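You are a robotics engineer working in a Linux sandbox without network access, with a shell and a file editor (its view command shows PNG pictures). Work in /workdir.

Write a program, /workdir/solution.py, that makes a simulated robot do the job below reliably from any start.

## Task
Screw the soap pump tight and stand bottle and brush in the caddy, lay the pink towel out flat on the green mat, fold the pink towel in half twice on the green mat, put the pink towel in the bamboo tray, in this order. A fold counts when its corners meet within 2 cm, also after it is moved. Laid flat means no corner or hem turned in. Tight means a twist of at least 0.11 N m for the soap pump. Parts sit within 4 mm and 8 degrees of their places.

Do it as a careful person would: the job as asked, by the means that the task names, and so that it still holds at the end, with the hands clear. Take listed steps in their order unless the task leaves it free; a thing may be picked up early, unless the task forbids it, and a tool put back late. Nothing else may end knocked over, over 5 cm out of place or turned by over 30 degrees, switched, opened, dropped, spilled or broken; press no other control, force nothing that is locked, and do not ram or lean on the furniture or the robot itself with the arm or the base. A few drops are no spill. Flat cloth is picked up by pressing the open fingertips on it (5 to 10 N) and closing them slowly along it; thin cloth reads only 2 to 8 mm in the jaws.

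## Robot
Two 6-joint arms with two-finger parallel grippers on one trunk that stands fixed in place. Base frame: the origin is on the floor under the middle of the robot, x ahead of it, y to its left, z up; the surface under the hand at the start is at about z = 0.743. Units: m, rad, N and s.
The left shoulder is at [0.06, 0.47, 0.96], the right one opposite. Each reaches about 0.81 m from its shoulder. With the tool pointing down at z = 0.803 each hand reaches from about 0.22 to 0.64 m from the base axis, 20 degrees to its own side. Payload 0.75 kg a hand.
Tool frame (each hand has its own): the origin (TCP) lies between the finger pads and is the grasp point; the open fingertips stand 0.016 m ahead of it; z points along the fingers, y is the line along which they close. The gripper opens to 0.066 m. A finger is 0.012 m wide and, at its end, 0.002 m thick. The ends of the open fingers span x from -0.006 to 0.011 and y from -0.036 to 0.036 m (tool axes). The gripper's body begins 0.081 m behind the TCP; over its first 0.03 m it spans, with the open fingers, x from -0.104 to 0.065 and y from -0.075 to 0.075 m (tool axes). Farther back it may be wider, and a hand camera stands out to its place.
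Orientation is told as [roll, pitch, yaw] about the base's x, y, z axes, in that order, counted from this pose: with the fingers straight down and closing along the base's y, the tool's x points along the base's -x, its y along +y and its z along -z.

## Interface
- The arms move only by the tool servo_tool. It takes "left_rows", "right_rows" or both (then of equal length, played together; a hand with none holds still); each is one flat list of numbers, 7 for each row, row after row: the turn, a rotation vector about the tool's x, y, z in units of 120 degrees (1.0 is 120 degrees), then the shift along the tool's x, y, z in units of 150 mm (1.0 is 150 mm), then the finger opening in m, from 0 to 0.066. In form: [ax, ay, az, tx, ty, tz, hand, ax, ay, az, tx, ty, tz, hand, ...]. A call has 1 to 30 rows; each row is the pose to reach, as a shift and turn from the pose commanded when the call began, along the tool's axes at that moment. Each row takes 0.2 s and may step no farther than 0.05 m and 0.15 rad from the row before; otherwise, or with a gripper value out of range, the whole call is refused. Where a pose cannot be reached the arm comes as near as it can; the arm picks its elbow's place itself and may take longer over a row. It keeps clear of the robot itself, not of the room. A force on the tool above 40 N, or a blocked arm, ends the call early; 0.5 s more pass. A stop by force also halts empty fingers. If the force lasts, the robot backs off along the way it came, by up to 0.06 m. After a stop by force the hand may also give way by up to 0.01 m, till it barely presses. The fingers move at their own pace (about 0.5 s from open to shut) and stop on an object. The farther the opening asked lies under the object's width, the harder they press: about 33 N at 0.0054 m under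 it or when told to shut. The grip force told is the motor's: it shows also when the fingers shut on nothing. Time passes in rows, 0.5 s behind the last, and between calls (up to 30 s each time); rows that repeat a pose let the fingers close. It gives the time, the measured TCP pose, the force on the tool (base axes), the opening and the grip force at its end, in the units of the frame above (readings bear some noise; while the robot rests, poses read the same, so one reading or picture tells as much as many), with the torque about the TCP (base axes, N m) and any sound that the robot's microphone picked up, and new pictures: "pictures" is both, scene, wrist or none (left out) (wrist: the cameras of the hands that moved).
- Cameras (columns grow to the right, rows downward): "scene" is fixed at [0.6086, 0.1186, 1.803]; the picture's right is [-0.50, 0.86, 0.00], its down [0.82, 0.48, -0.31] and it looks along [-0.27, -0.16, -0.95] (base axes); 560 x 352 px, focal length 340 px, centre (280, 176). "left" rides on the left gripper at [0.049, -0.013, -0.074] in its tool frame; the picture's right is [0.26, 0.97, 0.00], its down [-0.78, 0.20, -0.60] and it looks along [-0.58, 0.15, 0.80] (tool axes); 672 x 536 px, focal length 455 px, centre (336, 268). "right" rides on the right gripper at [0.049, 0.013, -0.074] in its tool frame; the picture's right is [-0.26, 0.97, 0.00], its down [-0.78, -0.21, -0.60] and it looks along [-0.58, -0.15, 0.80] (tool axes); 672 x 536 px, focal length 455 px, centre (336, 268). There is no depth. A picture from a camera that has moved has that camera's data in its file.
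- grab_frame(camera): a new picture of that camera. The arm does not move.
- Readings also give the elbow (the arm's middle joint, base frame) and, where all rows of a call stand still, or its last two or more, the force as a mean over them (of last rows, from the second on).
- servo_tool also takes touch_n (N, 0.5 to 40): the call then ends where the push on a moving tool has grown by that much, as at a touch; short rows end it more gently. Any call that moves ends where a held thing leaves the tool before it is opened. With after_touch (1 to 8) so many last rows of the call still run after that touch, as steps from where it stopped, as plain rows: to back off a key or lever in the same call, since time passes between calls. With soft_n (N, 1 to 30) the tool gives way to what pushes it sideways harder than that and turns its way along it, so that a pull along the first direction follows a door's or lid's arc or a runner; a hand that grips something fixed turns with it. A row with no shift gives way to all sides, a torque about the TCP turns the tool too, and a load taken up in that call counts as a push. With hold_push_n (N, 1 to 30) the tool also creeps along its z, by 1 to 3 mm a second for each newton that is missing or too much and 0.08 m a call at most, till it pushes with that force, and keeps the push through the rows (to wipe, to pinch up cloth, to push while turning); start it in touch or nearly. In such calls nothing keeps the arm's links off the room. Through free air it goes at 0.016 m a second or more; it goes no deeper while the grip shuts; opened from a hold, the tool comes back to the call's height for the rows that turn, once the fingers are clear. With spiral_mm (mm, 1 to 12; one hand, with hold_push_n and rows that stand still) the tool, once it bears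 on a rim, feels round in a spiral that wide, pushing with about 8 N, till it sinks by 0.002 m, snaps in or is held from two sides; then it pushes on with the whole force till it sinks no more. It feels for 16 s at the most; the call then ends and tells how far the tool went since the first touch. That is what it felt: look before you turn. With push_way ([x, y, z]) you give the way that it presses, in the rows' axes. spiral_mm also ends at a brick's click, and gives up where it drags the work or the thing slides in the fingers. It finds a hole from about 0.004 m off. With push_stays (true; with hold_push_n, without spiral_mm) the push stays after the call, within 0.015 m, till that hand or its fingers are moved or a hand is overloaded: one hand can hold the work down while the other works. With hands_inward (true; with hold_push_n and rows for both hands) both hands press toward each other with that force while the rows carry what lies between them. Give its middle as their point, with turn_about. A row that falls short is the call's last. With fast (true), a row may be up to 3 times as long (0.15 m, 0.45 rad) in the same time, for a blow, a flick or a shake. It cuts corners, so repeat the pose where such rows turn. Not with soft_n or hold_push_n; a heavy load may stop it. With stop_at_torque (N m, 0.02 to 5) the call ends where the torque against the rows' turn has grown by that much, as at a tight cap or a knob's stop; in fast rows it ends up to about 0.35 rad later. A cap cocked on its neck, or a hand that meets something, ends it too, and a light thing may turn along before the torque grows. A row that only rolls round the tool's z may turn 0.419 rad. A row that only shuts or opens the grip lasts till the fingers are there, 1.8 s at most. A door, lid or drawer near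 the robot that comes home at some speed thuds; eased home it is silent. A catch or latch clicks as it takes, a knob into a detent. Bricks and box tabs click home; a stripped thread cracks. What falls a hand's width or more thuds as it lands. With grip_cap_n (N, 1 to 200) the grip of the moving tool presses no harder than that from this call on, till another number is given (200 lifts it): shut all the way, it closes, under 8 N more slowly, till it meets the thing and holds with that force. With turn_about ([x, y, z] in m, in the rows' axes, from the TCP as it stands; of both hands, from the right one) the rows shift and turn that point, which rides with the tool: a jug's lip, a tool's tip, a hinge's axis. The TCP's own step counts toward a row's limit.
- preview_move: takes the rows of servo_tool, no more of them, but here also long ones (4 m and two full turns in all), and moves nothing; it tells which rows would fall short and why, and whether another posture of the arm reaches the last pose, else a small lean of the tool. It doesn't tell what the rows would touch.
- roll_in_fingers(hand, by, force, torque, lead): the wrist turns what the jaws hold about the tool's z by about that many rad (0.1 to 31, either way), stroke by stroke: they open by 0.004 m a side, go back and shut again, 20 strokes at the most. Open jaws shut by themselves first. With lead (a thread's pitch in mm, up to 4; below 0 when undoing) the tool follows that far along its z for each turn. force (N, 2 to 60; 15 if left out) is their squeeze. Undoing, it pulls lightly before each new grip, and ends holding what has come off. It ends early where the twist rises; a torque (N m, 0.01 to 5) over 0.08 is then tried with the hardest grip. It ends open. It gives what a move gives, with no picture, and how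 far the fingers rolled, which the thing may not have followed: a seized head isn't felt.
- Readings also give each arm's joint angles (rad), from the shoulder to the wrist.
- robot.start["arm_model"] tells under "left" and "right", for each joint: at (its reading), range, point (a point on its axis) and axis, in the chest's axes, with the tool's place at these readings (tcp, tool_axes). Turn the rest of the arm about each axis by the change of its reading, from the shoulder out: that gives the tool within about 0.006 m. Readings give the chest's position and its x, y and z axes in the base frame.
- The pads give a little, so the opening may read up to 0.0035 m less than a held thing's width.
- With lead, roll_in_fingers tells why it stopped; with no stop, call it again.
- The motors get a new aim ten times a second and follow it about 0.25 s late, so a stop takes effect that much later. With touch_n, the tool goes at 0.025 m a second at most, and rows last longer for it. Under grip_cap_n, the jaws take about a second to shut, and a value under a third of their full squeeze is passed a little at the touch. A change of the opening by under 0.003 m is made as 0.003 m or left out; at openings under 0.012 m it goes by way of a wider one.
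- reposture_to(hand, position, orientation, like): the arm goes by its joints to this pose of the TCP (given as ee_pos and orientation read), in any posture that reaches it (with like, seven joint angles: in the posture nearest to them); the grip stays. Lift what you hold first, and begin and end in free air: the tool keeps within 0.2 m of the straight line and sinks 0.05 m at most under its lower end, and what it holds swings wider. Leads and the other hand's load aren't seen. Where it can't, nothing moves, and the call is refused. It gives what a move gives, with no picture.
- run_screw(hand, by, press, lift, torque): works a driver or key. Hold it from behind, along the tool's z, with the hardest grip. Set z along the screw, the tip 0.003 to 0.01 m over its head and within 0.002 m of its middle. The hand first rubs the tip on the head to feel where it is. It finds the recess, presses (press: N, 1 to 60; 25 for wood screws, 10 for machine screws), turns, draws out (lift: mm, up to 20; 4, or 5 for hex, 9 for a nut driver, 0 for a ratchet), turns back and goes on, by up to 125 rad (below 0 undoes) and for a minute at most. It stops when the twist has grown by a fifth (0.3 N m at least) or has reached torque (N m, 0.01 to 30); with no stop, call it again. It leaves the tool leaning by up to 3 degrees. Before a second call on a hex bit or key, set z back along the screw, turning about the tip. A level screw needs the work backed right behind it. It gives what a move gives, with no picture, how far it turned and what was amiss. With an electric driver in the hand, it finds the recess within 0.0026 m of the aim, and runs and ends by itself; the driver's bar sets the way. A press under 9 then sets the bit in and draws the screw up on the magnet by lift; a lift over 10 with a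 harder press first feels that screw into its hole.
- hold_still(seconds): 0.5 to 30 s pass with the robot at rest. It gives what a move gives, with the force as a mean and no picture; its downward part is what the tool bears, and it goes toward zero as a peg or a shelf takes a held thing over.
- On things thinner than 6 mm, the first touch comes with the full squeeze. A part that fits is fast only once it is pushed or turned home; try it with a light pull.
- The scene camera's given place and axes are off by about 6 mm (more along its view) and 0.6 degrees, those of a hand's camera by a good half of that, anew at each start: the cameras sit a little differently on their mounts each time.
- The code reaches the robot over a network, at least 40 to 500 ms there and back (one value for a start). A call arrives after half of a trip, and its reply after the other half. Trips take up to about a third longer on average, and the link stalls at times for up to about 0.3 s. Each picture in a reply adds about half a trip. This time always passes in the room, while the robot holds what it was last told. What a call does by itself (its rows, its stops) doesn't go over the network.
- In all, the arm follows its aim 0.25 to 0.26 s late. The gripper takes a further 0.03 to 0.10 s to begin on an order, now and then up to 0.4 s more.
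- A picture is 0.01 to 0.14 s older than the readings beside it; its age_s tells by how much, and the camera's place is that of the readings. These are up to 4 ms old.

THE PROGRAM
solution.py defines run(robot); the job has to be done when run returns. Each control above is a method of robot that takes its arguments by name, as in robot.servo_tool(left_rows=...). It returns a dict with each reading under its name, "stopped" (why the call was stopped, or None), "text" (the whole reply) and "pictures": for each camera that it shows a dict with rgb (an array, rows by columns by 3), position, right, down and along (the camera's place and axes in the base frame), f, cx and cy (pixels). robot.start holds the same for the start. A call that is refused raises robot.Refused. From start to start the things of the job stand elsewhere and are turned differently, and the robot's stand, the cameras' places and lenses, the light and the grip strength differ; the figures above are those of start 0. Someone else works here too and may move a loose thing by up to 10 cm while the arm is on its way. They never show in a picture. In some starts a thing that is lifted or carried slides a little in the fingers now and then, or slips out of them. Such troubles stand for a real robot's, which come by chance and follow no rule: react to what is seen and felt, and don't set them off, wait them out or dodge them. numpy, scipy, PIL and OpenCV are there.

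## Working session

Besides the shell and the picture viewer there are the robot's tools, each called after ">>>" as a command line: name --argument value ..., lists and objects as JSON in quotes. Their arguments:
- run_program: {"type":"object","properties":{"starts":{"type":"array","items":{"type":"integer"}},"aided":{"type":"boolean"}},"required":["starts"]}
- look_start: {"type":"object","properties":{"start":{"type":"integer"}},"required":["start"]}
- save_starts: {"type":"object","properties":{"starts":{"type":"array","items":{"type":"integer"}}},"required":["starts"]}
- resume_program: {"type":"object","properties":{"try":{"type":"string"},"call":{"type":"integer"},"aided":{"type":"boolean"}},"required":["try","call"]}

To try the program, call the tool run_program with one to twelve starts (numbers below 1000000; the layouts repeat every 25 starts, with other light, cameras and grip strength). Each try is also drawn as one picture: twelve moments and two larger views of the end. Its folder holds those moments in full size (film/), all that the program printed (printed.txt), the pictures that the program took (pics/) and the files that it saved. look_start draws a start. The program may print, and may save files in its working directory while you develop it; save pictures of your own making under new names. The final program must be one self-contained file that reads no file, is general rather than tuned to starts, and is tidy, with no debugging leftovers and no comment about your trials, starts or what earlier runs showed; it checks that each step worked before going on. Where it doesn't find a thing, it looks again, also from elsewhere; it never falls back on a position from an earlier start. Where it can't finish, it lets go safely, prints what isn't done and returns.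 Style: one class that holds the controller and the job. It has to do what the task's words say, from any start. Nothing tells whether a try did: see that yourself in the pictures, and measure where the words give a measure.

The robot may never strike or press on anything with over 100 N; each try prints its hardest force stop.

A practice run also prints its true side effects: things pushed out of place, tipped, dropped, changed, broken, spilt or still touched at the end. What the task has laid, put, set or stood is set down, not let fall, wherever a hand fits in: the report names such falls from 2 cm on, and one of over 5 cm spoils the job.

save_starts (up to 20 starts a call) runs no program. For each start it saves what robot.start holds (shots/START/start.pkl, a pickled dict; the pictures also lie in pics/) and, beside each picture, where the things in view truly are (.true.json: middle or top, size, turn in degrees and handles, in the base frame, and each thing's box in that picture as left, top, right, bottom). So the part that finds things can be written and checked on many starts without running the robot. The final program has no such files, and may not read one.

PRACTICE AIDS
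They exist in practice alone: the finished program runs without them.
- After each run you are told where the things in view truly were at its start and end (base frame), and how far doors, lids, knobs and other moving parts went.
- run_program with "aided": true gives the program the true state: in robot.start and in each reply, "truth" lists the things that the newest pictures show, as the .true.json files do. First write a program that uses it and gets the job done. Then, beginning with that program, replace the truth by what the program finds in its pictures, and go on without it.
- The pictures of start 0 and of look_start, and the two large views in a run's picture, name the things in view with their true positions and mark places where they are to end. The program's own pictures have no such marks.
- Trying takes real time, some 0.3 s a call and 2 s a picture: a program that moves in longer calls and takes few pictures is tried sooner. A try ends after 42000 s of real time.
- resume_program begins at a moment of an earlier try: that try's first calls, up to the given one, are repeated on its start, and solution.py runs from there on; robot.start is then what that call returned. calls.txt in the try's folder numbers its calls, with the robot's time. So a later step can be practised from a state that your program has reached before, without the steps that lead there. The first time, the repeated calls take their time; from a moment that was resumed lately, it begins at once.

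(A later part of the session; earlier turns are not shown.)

```bash
cd /workdir/dev; cat src/p_towel.py | head -290
```

```text
    # ------------------------------------------------------------ holding cloth

    def fingertip(self, hand):
        position, axes = self.goal(hand)
        return position + axes @ FINGERTIP

    def spin(self, hand):
        """How far the hand is rolled against the plane of its arm."""
        arm = self.arm[hand]
        return -arm.goal[5] * arm.links.sense[5] - arm.goal[3] * arm.links.sense[3] * np.cos(arm.goal[4])

    def unleaned(self, hand):
        """The tool's axes as they are turned now, but with the fingers straight down."""
        axes = self.goal(hand)[1]
        return turn(turn_between(axes[:, 2], -UP)) @ axes

    def reaching(self, hand, tip, axes):
        """These tool axes, swung outward just enough for the fingertips to reach a point."""
        hinge = level(self.outward(hand, tip) - np.pi / 2)
        for lean in np.radians(np.arange(0, 120, 3)):
            leaned = turn(lean * hinge) @ axes
            if self.within_reach(hand, tip - leaned @ FINGERTIP, leaned):
                return leaned
        raise RuntimeError(f"the {hand} hand cannot reach {np.round(tip, 3)}")

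    def pinch_axes(self, hand, tip, closing, freedom=0.0, roll=0.0, margin=0.016, slant=0.0):
        """A tool that closes about along a heading; roll lowers the finger that lies toward that heading."""
        out = self.outward(hand, tip)
        options = sorted(((lean, off, flip) for lean in np.radians(np.arange(-20, 53, 4)) for flip in (0, np.pi)
                          for off in np.linspace(-freedom, freedom, 7 if freedom else 1)),
                         key=lambda option: abs(option[0] - slant) + 0.7 * abs(option[1]) + 0.1 * option[2])
        for margin, roll in ((margin, roll), (margin / 2, roll), (0.003, roll), (0.003, roll / 2), (0.0, 0.0)):
            for lean, off, flip in options:
                yaw = out + wrap(closing + off - np.pi / 2 - out, np.pi)
                axes = turn(roll * level(closing + off + np.pi / 2)) @ tool_axes(yaw + flip, lean, yaw)
                if abs(wrap(yaw + flip - out)) < 2.2 and all(
                        self.has_room(tip + 0.012 * UP + shift * level(closing) - axes @ FINGERTIP, axes, 0.0, None, margin, hand)
                        for shift in (-0.012, 0.012)):
                    return axes
        raise RuntimeError(f"the {hand} hand cannot reach {np.round(tip, 3)}")

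    def trace(self, tips, axes=None, step=0.03, **options):
        """Leads the fingertips of one or both hands through lists of points, in step with each other."""
        legs = {hand: [] for hand in tips}
        for hand, points in tips.items():
            joints = self.arm[hand].goal
            for point, frame in zip(points, axes[hand] if axes else [self.unleaned(hand)] * len(points)):
                frame = self.reaching(hand, point, frame)
                leg = np.array([joints] + self.line(hand, point - frame @ FINGERTIP, frame, step / 3, joints))
                legs[hand].append(leg)
                joints = leg[-1]
        counts = [round(max(max(1, (len(leg) - 1) * max(1 / 3, np.abs(np.diff(leg, axis=0)).max() / 0.28)) for leg in both))
                  for both in zip(*legs.values())]
        return self.follow({hand: [row for leg, count in zip(legs[hand], counts) for row in resampled(leg, count)]
                            for hand in tips}, **options)

    def carry_cloth(self, tips, axes=None, step=0.04):
        stopped = self.trace(tips, axes, step)
        if not all(self.holds_cloth(hand) for hand in tips):
            raise RuntimeError("the towel slipped from the fingers")
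        if stopped:
            raise RuntimeError("the towel could not be moved")

    def come_over(self, grips):
        """Brings open hands through free air to above their grips."""
        paths = {}
        for hand, grip in grips.items():
            top = at_height(grip.middles[0], SAFE_Z)
            frame = self.reaching(hand, top, grip.axes)
            paths[hand] = self.arc(hand, self.solve(hand, top - frame @ FINGERTIP, frame))
        self.follow(paths, dict.fromkeys(grips, OPEN))
        for hand in grips:
            if not self.arm[hand].sure:
                self.resync(hand)

    def rise(self, *hands):
        self.trace({hand: [at_height(self.fingertip(hand), max(SAFE_Z, self.fingertip(hand)[2]))] for hand in hands}, step=0.045)

    def slide_fingers(self, middles, opening, **options):
        """Moves the fingers steadily to an opening while their middle goes through points, one for each row."""
        paths, openings = {}, {}
        for hand, points in middles.items():
            arm, axes = self.arm[hand], self.reaching(hand, points[-1], self.goal(hand)[1])
            paths[hand] = [self.line(hand, point - axes @ FINGERTIP, axes)[-1] for point in [*points, points[-1], points[-1]]]
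            openings[hand] = np.r_[np.linspace(arm.opening, opening, len(points) + 1)[1:], opening, opening]
        return self.follow(paths, openings, free=False, **options)

    def press(self, tips, axes, firm):
        """Lowers the fingertips toward points until they press on something. Returns how much higher they aim then."""
        give = {hand: firm * PRESS * np.clip((norm((tip - self.arm[hand].links.shoulder)[:2]) / 0.52) ** 2, 0.65, 1.2)
                for hand, tip in tips.items()}
        rise = {hand: -give[hand] for hand in tips}
        for _ in range(4):
            stopped = self.trace({hand: [tip + rise[hand] * UP] for hand, tip in tips.items()},
                                 {hand: [frame] for hand, frame in axes.items()}, 0.008, free=False)
            if stopped:
                return {hand: self.fingertip(hand)[2] - tip[2] - give[hand] for hand, tip in tips.items()}
            errors = {hand: self.pose(hand)[0][2] - self.goal(hand)[0][2] - give[hand] for hand in tips}
            self.say("press", mm(list(errors.values())), "rise", mm(list(rise.values())), [mm(self.pose(hand)[0] - self.goal(hand)[0]).tolist() for hand in tips])
            rise = {hand: rise[hand] + errors[hand] for hand in tips}
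            if all(errors[hand] > -0.35 * give[hand] for hand in tips):
                break
        return rise

    def shut(self, hands, rows, force):
        """Closes the fingers steadily while the arms stand still."""
        tracks = {hand: np.c_[np.tile(self.arm[hand].command, (rows + 3, 1)),
                              np.r_[np.linspace(self.arm[hand].opening, 0, rows + 1), 0, 0]] for hand in hands}
        for hand in hands:
            self.arm[hand].opening = 0.0
        self.play(tracks, grip_cap_n=force)

    def pinch(self, grips, force=200):
        """Presses the open fingertips on the cloth, closes them along it, and lifts them a little."""
        axes = {hand: grip.axes for hand, grip in grips.items()}
        span = max(grip.span for grip in grips.values())
        self.trace({hand: grip.middles[0] + np.outer([0.04, 0.015], UP) for hand, grip in grips.items()},
                   {hand: [axes[hand]] * 2 for hand in grips}, openings=dict.fromkeys(grips, span))
        rise = self.press({hand: grip.middles[0] for hand, grip in grips.items()}, axes, max(grip.firm for grip in grips.values()))
        sweeps = any(len(grip.middles) > 2 for grip in grips.values())
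        stopped = self.slide_fingers({hand: grip.middles[1:] + rise[hand] * UP for hand, grip in grips.items()},
                                     0.0 if sweeps else span, grip_cap_n=200)
        if stopped or not sweeps:
            self.shut(grips, 3 if sweeps else 9, force)
        self.say("drift", [mm(placed(self.pose(h), FINGERTIP) - g.middles[-1]).tolist() for h, g in grips.items()]); self.mark("shut")
        self.trace({hand: [self.fingertip(hand) + grip.lift] for hand, grip in grips.items()},
                   {hand: [axes[hand]] for hand in grips}, 0.015, free=False)
        for hand in grips:
            if not self.arm[hand].sure:
                self.resync(hand)
        self.say("width", [float(mm(self.width(hand))) for hand in grips]); self.mark("lifted")
        return all(self.holds_cloth(hand) for hand in grips)

    def top_grip(self, hand, point, closing, freedom, layers):
        """A grip in which both fingers gather the cloth between them."""
        axes = self.pinch_axes(hand, at_height(point, MAT_Z), closing, freedom)
        point = at_height(point, MAT_Z + layers * LAYER + 0.005 * abs(axes[2, 0]))
        return SimpleNamespace(middles=np.array([point, point]), axes=axes, span=0.054, lift=0.03 * UP, firm=1.0)

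    def edge_grip(self, hand, edge, outward, span=0.058, roll=0.06, height=0.0055, freedom=0.0):
        """A grip in which one finger holds the cloth down to a height while the other sweeps its edge up against it."""
        edge = at_height(edge, MAT_Z)
        axes = self.pinch_axes(hand, edge - 0.035 * outward, heading(outward), freedom, roll)
        across = axes[:, 1] * np.sign(axes[:, 1] @ outward)
        inner = at_height(edge + 0.009 * unit(at_height(across, 0)) - span * across, MAT_Z + 0.005 * abs(axes[2, 0]))
        middles = [inner + opening / 2 * across + max(height, -opening * across[2]) * UP for opening in np.linspace(span, 0, 11)]
        return SimpleNamespace(middles=np.array(middles), axes=axes, span=span, lift=0.03 * (UP - outward), firm=1.0)

    def holds_cloth(self, hand):
        return 0.0001 < self.width(hand) < 0.03

    def lay_down(self, ends, way, drop, axes=None):
        """Lifts the held cloth, which hangs down by a drop, and lays it down behind the hands as they go one way to their ends."""
        axes = axes or {hand: self.unleaned(hand) for hand in ends}
        starts = {hand: at_height(end - (drop + 0.055) * way, MAT_Z + drop + 0.02) for hand, end in ends.items()}
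        self.carry_cloth({hand: [at_height(self.fingertip(hand), start[2] + 0.03), start + 0.035 * UP, start]
                          for hand, start in starts.items()}, {hand: [self.unleaned(hand), axes[hand], axes[hand]] for hand in ends})
        self.tw()
        self.carry_cloth({hand: [starts[hand] + 0.07 * way - 0.04 * UP, end - 0.03 * way + 0.02 * UP, end]
                          for hand, end in ends.items()}, {hand: [axes[hand]] * 3 for hand in ends}, 0.025)
        self.tw()

    def release_cloth(self, ways, opening, stroke=0.0):
        """Opens the hands so that the finger on one side moves away and the other follows by a stroke, and lifts them."""
        across = {hand: at_height(self.goal(hand)[1][:, 1], 0) for hand in ways}
        shifts = np.linspace(0, opening / 2 + stroke, 6)[1:, None]
        self.slide_fingers({hand: self.fingertip(hand) + shifts * np.sign(across[hand] @ way) * across[hand]
                            for hand, way in ways.items()}, opening)
        self.rise(*ways)

    def viewpoint(self, hand, target, distance, slant, bearing=None):
        """The tool's pose from which its camera looks at a target, as steeply as the arm allows."""
        camera = self.arm[hand].camera
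        bearing = self.outward(hand, target) if bearing is None else bearing
        for slant in np.arange(slant, 1.7, 0.05):
            ahead, axes = tool_axes(bearing, slant)[:, 2], tool_axes(bearing, slant - 0.62)
            axes = turn(turn_between(axes @ camera.axes[:, 2], ahead)) @ axes
            position = target - distance * ahead - axes @ camera.position
            if self.within_reach(hand, position, axes):
                return position, axes
        raise RuntimeError(f"the {hand} hand cannot look at {np.round(target, 3)}")

    def watch(self, hand, target, distance, slant=0.4, bearing=None):
        self.travel(hand, *self.viewpoint(hand, target, distance, slant, bearing), OPEN)
        return self.look(hand)

    def inspect(self, spots):
        """For each hand, a picture of its spot from straight above."""
        self.follow({hand: self.arc(hand, self.solve(hand, *self.viewpoint(hand, at_height(spot, MAT_Z), 0.3, 0.0, 0.0)))
                     for hand, spot in spots.items()}, dict.fromkeys(spots, OPEN))
        return {hand: self.look(hand) for hand in spots}

    def on_mat(self, x, y, z=0.0):
        return at_height(self.mat, MAT_Z) + about_z(self.mat[2]) @ [x, y, z]

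    def survey(self, layers=1):
        """The towel as the scene camera shows it with the arms out of the way."""
        self.park(*HANDS)
        sheet = sheet_of(cloth_map([self.look("scene")], MAT_Z + LAYER * (layers + 1) / 4)[0])
        self.say("sheet", mm(sheet.middle), mm(sheet.size), "area %.3f" % (sheet.area / TOWEL.prod()), np.round([corner_angle(sheet, c) for c in sheet.corners], 2), [has_open_edge(sheet, s) for s in (-1, 1)], lies_flat(sheet)); self.tw()
        return sheet

    # ------------------------------------------------------------ spreading the towel

    def grab_heap(self, sheet):
        """Takes a heap by the tip that sticks out most, a folded towel by its top layer. Returns the hand that holds it."""
        middle, folded = sheet.points.mean(0), sheet.area > 0.85 * sheet.size.prod()
        hand = "left" if middle[1] > 0.05 else "right"
        for attempt in range(4):
            cloth = cloth_map([self.watch(hand, middle, 0.42)], MAT_Z + 0.008)[0]
            if attempt == 0 and not folded:
                points = GRID[cloth]
                far = points[np.argmax(norm(points - points.mean(0)))]
                tip, inward = cloth_tip(cloth, unit(far - points.mean(0)), far)
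                place = tip + 0.028 * inward, heading(inward) + np.pi / 2, 0.6, 1
            else:
                depth = cv2.distanceTransform(cloth.astype(np.uint8), cv2.DIST_L2, 5) * CELL
                points = GRID[depth > min(0.01 + 0.015 * attempt + 0.035 * folded, 0.8 * depth.max())]
                point = points[np.argmin(norm(points - [0.4, 0.2 * SIDE[hand], 0]))]
                place = point, self.outward(hand, point) + np.pi / 2, 0.4, min(TOWEL.prod() / sheet.area, 4)
            self.say("heap", attempt, mm(place[0]))
            try:
                grip = self.top_grip(hand, *place)
            except RuntimeError:
                continue
            if self.pinch({hand: grip}):
                return hand
        raise RuntimeError("the towel could not be picked up")

    def take_lowest_corner(self, holder, taker, bite):
        """Lifts the towel clear by one hand, and the other takes its lowest corner from below. Returns how far down that hung."""
        side = SIDE[holder]
        below = np.array([0.38, 0.1 * side, 0.99])
        self.carry_cloth({holder: [at_height(below, 1.08), at_height(below, 1.45)]}, step=0.045)
        for aside in (0.0, -0.5, 0.4):
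            view = self.watch(taker, below, 0.38, 1.5, 1.65 * side)
            if pink_mask(view).sum() < 4000:
                self.carry_cloth({holder: [at_height(below, 1.3)]})
                view = self.look(taker)
            first, plumb = lowest_ray(view), (self.fingertip(holder), UP)
            tip = meeting_point([first, plumb], [1, 0.01])
            axes = tool_axes(self.outward(taker, tip) + aside * side, np.pi / 2)
            self.swing(taker, tip - 0.03 * UP - 0.16 * axes[:, 2], axes)
            tip = meeting_point([first, plumb, lowest_ray(self.look(taker))], [1, 0.01, 3])
            self.move(taker, tip - 0.015 * UP - 0.075 * axes[:, 2], step=0.025)
            view = self.look(taker)
            tip = meeting_point([first, plumb, lowest_ray(view)], [1, 0.01, 3])
            aim = hanging_middle(view, tip, axes[:, 2], bite) + 0.004 * axes[:, 2] - PAD_X * axes[:, 0]
            self.say("tip", mm(tip), mm(aim - tip)); self.tw()
            path = self.line(taker, aim - 0.015 * UP, step=0.025)
            self.follow({taker: path + path[-1:] + self.line(taker, aim + bite * UP, step=0.014, start=path[-1])})
            self.set_fingers(taker, 0.0, 4, grip_cap_n=200)
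            self.say("length", int(1000 * norm(tip - plumb[0])), "width", mm(self.width(taker))); self.tw()
            if self.holds_cloth(taker):
                return norm(tip - plumb[0])
            self.move(taker, tip - 0.13 * axes[:, 2], opening=OPEN)
        raise RuntimeError("the towel's corner could not be taken")

    def side_by_side(self, holder):
        """Brings the hands from one over the other to the same height, the fingers down."""
        ends, paths = {}, {}
        self.carry_cloth({holder: [self.fingertip(holder) + [0, 0.04 * SIDE[holder], -0.09]]})
        for hand in HANDS:
            tip = np.array([0.36, 0.15 * SIDE[hand], 1.1])
            axes = self.reaching(hand, tip, self.unleaned(hand))
            ends[hand] = self.solve(hand, tip - axes @ FINGERTIP, axes)
        count = max(len(self.arc(hand, ends[hand])) for hand in HANDS)
        stopped = self.follow({hand: resampled(np.array([self.arm[hand].goal, ends[hand]]), count) for hand in HANDS})
        if stopped or not all(self.holds_cloth(hand) for hand in HANDS):
            raise RuntimeError("the towel slipped from the fingers")

    def take_diagonal(self, sheet):
        """Passes the towel from hand to hand until they hold opposite corners. Returns the span that makes it taut."""
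        hand, span = self.grab_heap(sheet), 0.465
        for enough, bite in ((0.49, 0.024), (0.455, 0.024), (0.45, 0.024), (1.0, 0.06), (1.0, 0.024), (0.45, 0.024), (0.43, 0.024)):
            other = HANDS[hand == "left"]
            length = self.take_lowest_corner(hand, other, bite)
            if length > 0.37:
                self.side_by_side(hand)
            else:
                self.carry_cloth({hand: [self.fingertip(other) + length * np.array([0, 0.65 * SIDE[hand], 0.5])]})
            if length > enough:
                return span
            self.set_fingers(hand, OPEN)
            hand, span = other, 0.487
        raise RuntimeError("the towel's corners were not found")

    def lay_out(self, side, span, height, drop, axes=None):
        """Lays the towel on the mat by the corners of a long edge, which ends on the near (-1) or far (1) side."""
```

```bash
cd /workdir/dev; cat src/p_towel.py | tail -n +291; cat src/c_cloth.py
```

```text
        ahead = np.clip(0.4 - self.mat[0], -0.02, 0.02) + side * (drop - TOWEL[0] / 2)
        self.lay_down({hand: self.on_mat(ahead, SIDE[hand] * span / 2 - 0.019, height) for hand in HANDS},
                      side * level(self.mat[2]), drop, axes)
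        self.release_cloth({hand: np.array([side, 0.5 * SIDE[hand], 0]) for hand in HANDS}, 0.04, 0.02)
        self.laid_by = side

    def shake_out(self, sheet):
        """Finds opposite corners, lays the towel down by them, and changes one for a corner of a long edge."""
        span, middle = self.take_diagonal(sheet), self.mat[1] - 0.03
        self.lay_down({hand: np.array([0.51, middle + SIDE[hand] * span / 2, MAT_Z + 0.02]) for hand in HANDS}, level(0), 0.25)
        hand, tip = top_flap(self.look("scene"), middle)
        self.release_cloth({hand: level(SIDE[hand] * np.pi / 2)}, 0.05)
        for _ in range(3):
            view = self.watch(hand, at_height(tip, MAT_Z), 0.33)
            tip, inward = cloth_tip(cloth_map([view], MAT_Z + 0.005)[0], level(SIDE[hand] * np.radians(160)), tip)
            self.say("flap", hand, mm(tip), inward)
            if self.pinch({hand: self.edge_grip(hand, tip + 0.006 * inward, -inward, 0.054, freedom=0.6)}):
                return self.lay_out(-1, 0.39, 0.016, 0.278)
        raise RuntimeError("the towel's corner could not be picked up")

    def lift_edge(self, corners, side):
        """Takes a long edge by its two corners. Returns the way along it."""
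        along = unit(corners["left"] - corners["right"])
        grips = {hand: self.edge_grip(hand, corners[hand] - SIDE[hand] * INSET * along, side * np.cross(along, UP))
                 for hand in HANDS}
        self.come_over(grips)
        if not self.pinch(grips):
            self.trace({hand: [grip.middles[-1] + 0.008 * UP] for hand, grip in grips.items()})
            self.release_cloth(dict.fromkeys(HANDS, side * np.cross(along, UP)), 0.04, 0.03)
            raise RuntimeError("the towel's corners could not be picked up")
        self.tw()
        return along

    def lay_again(self, sheet, side):
        """Lifts the towel by the two free corners of a long edge, so that whatever is turned in falls open."""
        along = self.lift_edge({hand: sheet.corners[side, SIDE[hand]] for hand in HANDS}, side)
        span = min(norm(self.fingertip("left") - self.fingertip("right")) + 0.02, TOWEL[1] + 0.008 - 2 * INSET)
        swing = about_z(self.mat[2] + np.pi / 2 - heading(along))
        self.lay_out(side, span, 0.012, 0.255, {hand: swing @ self.unleaned(hand) for hand in HANDS})

    def spread_towel(self):
        """Returns the towel once it lies flat on the mat."""
        side = 1
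        for _ in range(6):
            sheet = self.survey()
            if lies_flat(sheet) and np.all(np.abs(sheet.points - self.on_mat(0, 0))[:, :2] < MAT_HALF + 0.004):
                return sheet
            sides = [one for one in (side, -side) if has_open_edge(sheet, one)]
            if sides:
                self.lay_again(sheet, sides[0])
            else:
                self.shake_out(sheet)
            side = -sides[0] if sides else 1
        raise RuntimeError("the towel does not come to lie flat")

    def drop_towel(self):
        """After a step has failed: lowers what the hands still hold onto the mat, and lets go."""
        holding = [hand for hand in HANDS if self.arm[hand].opening == 0]
        for hand in HANDS:
            if hand not in holding:
                self.set_fingers(hand, OPEN)
                self.rise(hand)
                self.park(hand)
        if holding:
            self.rise(*holding)
            apart = (len(holding) - 1) * 0.13
            self.trace({hand: [self.on_mat(0, SIDE[hand] * (apart or 0.08), height) for height in (0.3, 0.05)] for hand in holding})
            self.release_cloth({hand: SIDE[hand] * level(np.pi / 2) for hand in holding}, OPEN)

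    # ------------------------------------------------------------ folding the towel

    def check_fold(self, bases, ways, layers, limit):
        """Looks down on the corners of a fold, whose lowest layer is expected at these places, and makes sure that they meet.

        Returns for each the corner of all layers together."""
        corners = {}
        for hand, view in self.inspect(bases).items():
            base = at_height(bases[hand], MAT_Z + 0.75 * layers * LAYER)
            top, corners[hand] = stack_corner(view, base - 0.005 * ways[hand].sum(0), ways[hand])
            seen, known = ways[hand] @ (corners[hand] - top), ways[hand] @ (base - top)
            gap = norm(np.where(seen > layers * LAYER / 2, seen, np.minimum(known, seen)))
            self.say("gap", hand, view.n, [mm(v).tolist() for v in (top, corners[hand], base, seen, known, gap)]); self.mark("check")
            if gap > limit:
                raise RuntimeError(f"the corners of the folded towel lie {1000 * gap:.0f} mm apart")
        return corners

    def fold_long(self, sheet):
        """Carries the far corners over onto the near ones. Returns the near edge's corners."""
        first = self.lift_edge({hand: sheet.corners[1, SIDE[hand]] for hand in HANDS}, 1)
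        along, middle = unit(sheet.corners[-1, 1] - sheet.corners[-1, -1]), (sheet.corners[-1, 1] + sheet.corners[-1, -1]) / 2
        across, paths = np.cross(along, UP), {}
        for hand in HANDS:
            start = self.fingertip(hand)
            end = middle + (SIDE[hand] * (0.216 - INSET) - 0.004) * along + (0.053 if self.laid_by > 0 else 0.043) * across
            paths[hand] = [at_height(start + share * (end - start), MAT_Z + height)
                           for share, height in ((0.3, 0.085), (0.55, 0.095), (0.8, 0.06), (0.95, 0.028), (1, 0.018))]
        swing = about_z(heading(along) - heading(first))
        self.carry_cloth(paths, {hand: [swing @ self.unleaned(hand)] * 5 for hand in HANDS}, 0.02)
        self.release_cloth(dict.fromkeys(HANDS, -across), 0.05)
        return self.check_fold({hand: middle + SIDE[hand] * TOWEL[1] / 2 * along + 0.005 * across for hand in HANDS},
                               {hand: np.array([-across, SIDE[hand] * along]) for hand in HANDS}, 2, 0.0205)

    def fold_across(self, corners):
        """Carries the left end of the doubled towel over onto its right end. Returns the place of its four corners."""
        along = unit(corners["left"] - corners["right"])
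        across = np.cross(along, UP)
        grips = {"left": self.edge_grip("left", corners["left"] + 0.055 * across - 0.002 * along, along, 0.058, 0.17, 0.0115)}
        self.park("right")
        self.come_over(grips)
        if not self.pinch(grips):
            raise RuntimeError("the towel could not be picked up")
        axes = self.unleaned("left")
        apex = np.array([self.fingertip("left")[0], 0.235, MAT_Z + 0.22])
        self.carry_cloth({"left": [at_height(self.fingertip("left"), MAT_Z + 0.14), apex, apex - 0.06 * along - 0.02 * UP]},
                         {"left": [axes] * 3}, 0.025)
        base = sheet_of(cloth_map([self.look("scene")], MAT_Z + LAYER)[0] & (GRID[..., 1] < 0.06))
        ways, axes = -base.axes.T[[1, 0]], about_z(heading(base.axes[:, 1]) - heading(along)) @ axes
        corner = base.corners[-1, -1] + 0.003 * ways.sum(0)
        self.say("base", mm(corner), mm(base.size)); self.mark("apex")
        end = at_height(corner - np.array([0.046, 0.058]) @ ways, MAT_Z + 0.028)
        self.carry_cloth({"left": [end - 0.03 * ways[0] + 0.025 * UP, end, end]}, {"left": [axes] * 3}, 0.02)
        self.follow({"left": [self.arm["left"].goal]})
        self.release_cloth({"left": ways[0]}, self.width("left") + 0.03, 0.027)
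        self.park("left")
        return self.check_fold({"right": corner}, {"right": ways}, 4, 0.021)["right"]

    # ------------------------------------------------------------ putting the towel away

    def find_tray(self):
        """The middle of the tray's floor, and its axes with x pointing away from the robot."""
        if not (self.notice(self.look("scene"), TRAY)
                or self.notice(self.watch("right", self.on_mat(0, -0.39), 0.45, 0.1, 0.0), TRAY)):
            raise RuntimeError("the bamboo tray was not found")
        origin, frame = self.things[TRAY.name]
        return origin + 0.006 * UP, about_z(wrap(heading(frame[:, 0]), np.pi))

    def take_stack(self, sheet, corner):
        """Sets the fingers on the mat on both sides of the four corners, slides them up to the hems, and gathers them."""
        inward = unit(sheet.axes[:, 0] + sheet.axes[:, 1])
        slant, force = self.how
        middles = at_height(corner, MAT_Z) + np.outer([0.02, 0.029], inward)
        axes = self.pinch_axes("right", middles[1], heading(inward) + np.pi / 2, margin=0.008, slant=slant)
        grip = SimpleNamespace(middles=middles + 0.005 * abs(axes[2, 0]) * UP, axes=axes, span=OPEN,
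                               lift=0.025 * (UP + 0.3 * inward), firm=0.4)
        self.say("corner", mm(corner), mm(grip.middles[-1]), axes[:, 2]); self.mark("before")
        self.come_over({"right": grip})
        if not self.pinch({"right": grip}, force):
            raise RuntimeError("the folded towel could not be picked up")
        return grip

    def stow(self, corner):
        """Lifts the folded towel by its four corners and lays it in the tray, the open end away from the robot."""
        sheet = self.survey(4)
        if sheet.area > 0.31 * TOWEL.prod():
            raise RuntimeError("the towel's layers do not lie on each other")
        floor, frame = self.find_tray()
        grip = self.take_stack(sheet, corner)
        here, swing = at_height(grip.middles[-1], MAT_Z), frame @ about_z(np.pi / 2) @ sheet.axes.T
        pull, drop = unit(here - sheet.middle), 0.135 + norm(here - sheet.middle)
        pitched = turn(0.45 * np.cross(pull, UP)) @ grip.axes
        self.carry_cloth({"right": [here - 0.04 * pull + 0.14 * UP, here - 0.06 * pull + (drop + 0.04) * UP]},
                         {"right": [pitched] * 2}, 0.025)
        self.mark("hanging")
        middle = floor + frame @ [-0.01, 0.003, 0]
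        end = middle + swing @ (grip.middles[-1] - sheet.middle)
        path = [at_height(end, floor[2] + height) - back * swing @ pull
                for back, height in ((drop, drop + 0.04), (drop - 0.005, drop - 0.005), (0.1, 0.105), (0.03, 0.035))]
        self.carry_cloth({"right": path + [end + 0.006 * UP]}, {"right": [swing @ pitched] * 3 + [swing @ grip.axes] * 2}, 0.025)
        self.mark("over")
        self.slide_fingers({"right": [end + 0.004 * UP] * 5}, 0.058)
        self.rise("right")
        self.check_stowed(middle + swing @ (corner - sheet.middle), floor, frame)

    def check_stowed(self, corner, floor, frame):
        """Makes sure that the corners still meet and that all of the towel lies within the tray's rim."""
        view, ways = self.inspect({"right": corner})["right"], np.array([frame[:, 0], -frame[:, 1]])
        top, outer = stack_corner(view, corner - 0.005 * ways.sum(0), ways)
        self.say("gap tray", view.n, [mm(v).tolist() for v in (top, outer, corner, ways @ (outer - top), norm(outer - top))]); self.mark("moved")
        self.side_looks(top)  #dev
        if norm(outer - top) > 0.018:
            raise RuntimeError("the corners of the folded towel have shifted")
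        sheet = self.survey(4)
        if self.notice(self.look("scene"), TRAY, track=True):
            floor, frame = self.things[TRAY.name]
        reach = np.percentile(np.abs((sheet.points - floor) @ frame)[:, :2], 99.5, axis=0)
        self.say("reach", mm(reach))
        if sheet.area > 0.31 * TOWEL.prod() or np.any(reach > TRAY_HALF + 0.008):
            raise RuntimeError("the towel does not lie folded within the tray")

    def put_towel_away(self):
        self.steps_done = 3
        sheet = self.spread_towel()
        self.steps_done = 4
        self.note_flat()  #dev
        corners = self.fold_long(sheet)
        corner = self.fold_across(corners)
        self.steps_done = 5
        self.stow(corner)
        self.steps_done = 6

    # ------------------------------------------------------------ the whole job

    def persist(self, recover, step, *arguments, attempts=4):
        """Does a step. Where it fails, gets the hands free and begins the step anew."""
        for attempt in range(1, attempts + 1):
            try:
                return step(*arguments)
            except Exception as failure:
                self.trouble(failure)  #dev
                print(f"Attempt {attempt} to {STEPS[self.steps_done]} failed: {failure}.")
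                try:
                    recover()
                except Exception:
                    self.stand_down()
        raise RuntimeError(f"{attempts} attempts have failed")

    def stand_down(self):
        """Opens both hands, and takes them up and out of the way."""
        self.cargo = None
        for hand in HANDS:
            with suppress(Exception):
                self.set_fingers(hand, OPEN)
                self.rise(hand)
                self.park(hand)

    def work(self):
        try:
            self.persist(self.stand_down, self.calibrate, attempts=2)
            self.fill_caddy()
            self.persist(self.drop_towel, self.put_towel_away, attempts=6)
            print("The job is done.")
        except Exception as failure:
            self.stand_down()
            print(f"Stopped: {failure}. Not done: {'; '.join(STEPS[self.steps_done:])}.")

# ---------------------------------------------------------------- the towel in pictures

def finger_mask(view):
    """The part of a hand camera's picture that its own fingers hide."""
    mask = np.zeros(view.rgb.shape[:2], np.uint8)
    if view.name != "scene":
        for edges in finger_edges(view.opening).reshape(2, 3, 2, 3):
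            ends = project(view.mount, edges)
            far = ends[:, 0] + 2000 * unit(ends[:, 1] - ends[:, 0])
            cv2.fillConvexPoly(mask, cv2.convexHull(np.int32([ends[0, 0], ends[2, 0], far[0], far[2]])), 1)
    return cv2.dilate(mask, np.ones((13, 13), np.uint8)) > 0


def pink_mask(view):
    bright, red, blue = colours(view.rgb, view.white)
    pink = (red > 0.12) & (red + blue > 0.14) & (blue > -0.12) & (bright * np.expm1(red) > 0.05)
    return (opened(pink, 3) > 0) & ~finger_mask(view)


def cloth_map(views, z):
    """Two maps of the table: where the towel is, and where it surely is not. Later views overrule earlier ones."""
    cloth, bare = np.zeros((2,) + GRID.shape[:2], bool)
    for view in views:
        pixels = project(view, GRID + z * UP)
        pink = pink_mask(view)
        bright = colours(view.rgb, view.white)[0]
        clear = ((green_mask(view.rgb) > 0) | (bright > 0.5)) & ~finger_mask(view)
        known = cv2.morphologyEx((clear | pink).astype(np.uint8), cv2.MORPH_CLOSE, np.ones((7, 7), np.uint8))
        known = within(pink, pixels) & (sample(known.astype(np.float32), pixels) > 0.99)
        pink = sample(pink.astype(np.float32), pixels) > 0.5
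        cloth, bare = np.where(known, pink, cloth), np.where(known, ~pink, bare)
    parts = blobs(cloth, 150)
    if not parts:
        raise RuntimeError("the towel is not in view")
    return binary_fill_holes(parts[0]), bare


def cloth_tip(cloth, direction, near=None):
    """The point of the cloth that lies farthest in a direction, and the way from it into the cloth."""
    points = GRID[cloth]
    if near is not None:
        points = points[norm(points[:, :2] - near[:2]) < 0.06]
    if len(points) < 50:
        raise RuntimeError("the towel's corner is not in view")
    for _ in range(2):
        tip = points[np.argsort(points @ direction)[-3:]].mean(0)
        direction = unit(tip - points[norm(points - tip) < 0.035].mean(0))
        points = points[norm(points - tip) < 0.05]
    return tip, -direction


def edge_strength(view, start, direction, z):
    """How clearly an edge runs across the cloth from a point, about in a direction."""
    image = np.log(cv2.GaussianBlur(view.rgb.sum(2, dtype=np.float32), (0, 0), 0.6) + 10)
    inside = cv2.erode(pink_mask(view).astype(np.uint8), np.ones((5, 5), np.uint8)).astype(np.float32)
    best = 0.0
    for angle in heading(direction) + np.radians(np.arange(-14, 15, 2)):
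        pixels = project(view, at_height(start, z) + np.arange(0.015, 0.06, 0.002)[:, None, None] * level(angle)
                         + np.arange(-0.006, 0.0061, 0.002)[:, None] * level(angle + np.pi / 2))
        weight = sample(inside, pixels).min(1)
        best = max(best, np.ptp(np.diff(sample(image, pixels), axis=1).T @ weight / (weight.sum() + 3)))
    return best


def top_flap(view, middle):
    """Of a towel laid down by two opposite corners: the side on which the upper flap's tip lies, and that tip.

    The upper flap's edge runs on across the lower one from the notch between the two tips."""
    cloth = cloth_map([view], MAT_Z + LAYER)[0]
    tips = {hand: cloth_tip(cloth & (SIDE[hand] * (GRID[..., 1] - middle) > 0), level(np.pi - 0.35 * SIDE[hand]))[0]
            for hand in HANDS}
    rim = GRID[tuple(np.int32(outline(cloth)).T[::-1])]
    span = tips["left"] - tips["right"]
    share, depth = (rim - tips["right"]) @ span / (span @ span), (rim - tips["right"]) @ np.cross(unit(span), UP)
    notch = rim[np.argmax(np.where((share > 0.2) & (share < 0.8) & (depth < 0.11), depth, -1))]
    hand = max(HANDS, key=lambda hand: edge_strength(view, notch, notch - tips[hand], MAT_Z + LAYER))
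    return hand, tips[hand]


def sheet_of(cloth):
    """The smallest rectangle round the cloth: its pose and size, and the cloth's own corners in it."""
    points = GRID[cloth] + MAT_Z * UP
    axes = about_z(wrap(np.radians(cv2.minAreaRect(np.float32(points[:, :2]))[2]), np.pi / 2))
    local = points @ axes
    low, high = np.percentile(local, [0.5, 99.5], axis=0)
    corners = {(i, k): points[np.argsort(local @ [i, k, 0])[-3:]].mean(0) for i in (-1, 1) for k in (-1, 1)}
    return SimpleNamespace(middle=axes @ (low + high) / 2, axes=axes, size=(high - low)[:2] / 0.99 + CELL,
                           corners=corners, points=points, area=len(points) * CELL ** 2)


def corner_angle(sheet, corner):
    """The angle between the cloth's two edges at a corner."""
    distance = norm(sheet.points - sheet.corners[corner])
    return np.sum((distance > 0.04) & (distance < 0.08)) * CELL ** 2 / ((0.08 ** 2 - 0.04 ** 2) / 2)


def has_open_edge(sheet, side):
    """Whether a whole long edge with two free corners lies on the near (-1) or far (1) side."""
    length = norm(sheet.corners[side, 1] - sheet.corners[side, -1])
    return (sheet.area > 0.58 * TOWEL.prod() and abs(length - TOWEL[1] + 0.015) < 0.035
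            and all(1.25 < corner_angle(sheet, (side, k)) < 2.0 for k in (-1, 1)))


def lies_flat(sheet):
    """Whether the cloth shows the towel's full size, with four sharp corners."""
    gaps = [norm(corner - sheet.middle - sheet.axes @ [i * TOWEL[0] / 2, k * TOWEL[1] / 2, 0])
            for (i, k), corner in sheet.corners.items()]
    return sheet.area > 0.975 * TOWEL.prod() and max(gaps) < 0.016


def stack_corner(view, guess, ways):
    """Near a guess, between hems that face two ways: the corner of the top layer, and that of all layers together.

    Seen from the top layer outward, its hem is the first place where the picture darkens sharply."""
    steps = np.arange(-0.08, 0.06, 0.0005)
    pixels = project(view, guess + steps[:, None, None] * ways[0] + steps[:, None] * ways[1])
    shade = np.log(sample(view.rgb.sum(2, dtype=np.float32), pixels) + 10)
    bare = sample(pink_mask(view).astype(np.float32), pixels) < 0.5
    if bare[40:70, 40:70].mean() > 0.3 or bare[-30:, -30:].mean() < 0.7:
        raise RuntimeError("the towel's corner is not where it should be")
    hems = []
    for shade, bare in ((shade.T, bare.T), (shade, bare)):
        fall = np.maximum(-gaussian_filter(shade, (3, 1.3), order=(0, 1)), 0)
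        sharp = fall - (np.roll(fall, 5, 1) + np.roll(fall, -5, 1)) / 2 > 0.016
        last = np.argmax(bare & (steps > -0.05), 1)
        hems.append(steps[[np.minimum(np.argmax((sharp | bare) & (steps > -0.05), 1) + 2, last), last]])
    corners = np.full((2, 2), -0.025)
    for k in (0, 1) * 3:
        along = steps - corners[0, 1 - k]
        for layer, band in enumerate((np.abs(along + 0.015) < 0.01, np.abs(along + 0.024) < 0.012)):
            places, reach = hems[k][layer, band], along[band]
            half = len(places) // 2
            slant = np.median((places[-half:] - places[:half]) / (reach[-half:] - reach[:half]))
            corners[layer, k] = np.clip(np.median(places - np.clip(slant, -0.2, 0.2) * reach), -0.04, 0.055)
    return guess + corners[0] @ ways, guess + corners.max(0) @ ways


def lowest_ray(view):
    """The line of sight to the lowest point of the hanging towel."""
    parts = blobs(pink_mask(view), 500)
    if not parts:
        raise RuntimeError("the towel slipped from the fingers")
    ray = unit(rays(view, outline(parts[0])))
    return view.position, unit(ray[np.argsort(ray[:, 2])[:8]].mean(0))


def hanging_middle(view, tip, way, height):
    """The hanging towel's tip, shifted across a way of approach toward the middle of the cloth within a height over it."""
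    ray = rays(view, np.argwhere(pink_mask(view))[::7, ::-1])
    offsets = view.position + ray * ((tip - view.position) @ way / (ray @ way))[:, None] - tip
    across = np.cross(way, UP)
    aside = np.r_[0, offsets[(offsets[:, 2] < height) & (norm(offsets) < 0.07)] @ across]
    return tip + np.clip(aside.mean(), -0.016, 0.016) * across


def meeting_point(lines, weights):
    """The point nearest to several lines, each given as (origin, direction)."""
    across = [weight * (np.eye(3) - np.outer(way, way)) for (_, way), weight in zip(lines, weights)]
    return np.linalg.solve(sum(across), sum(matrix @ origin for matrix, (origin, _) in zip(across, lines)))
```

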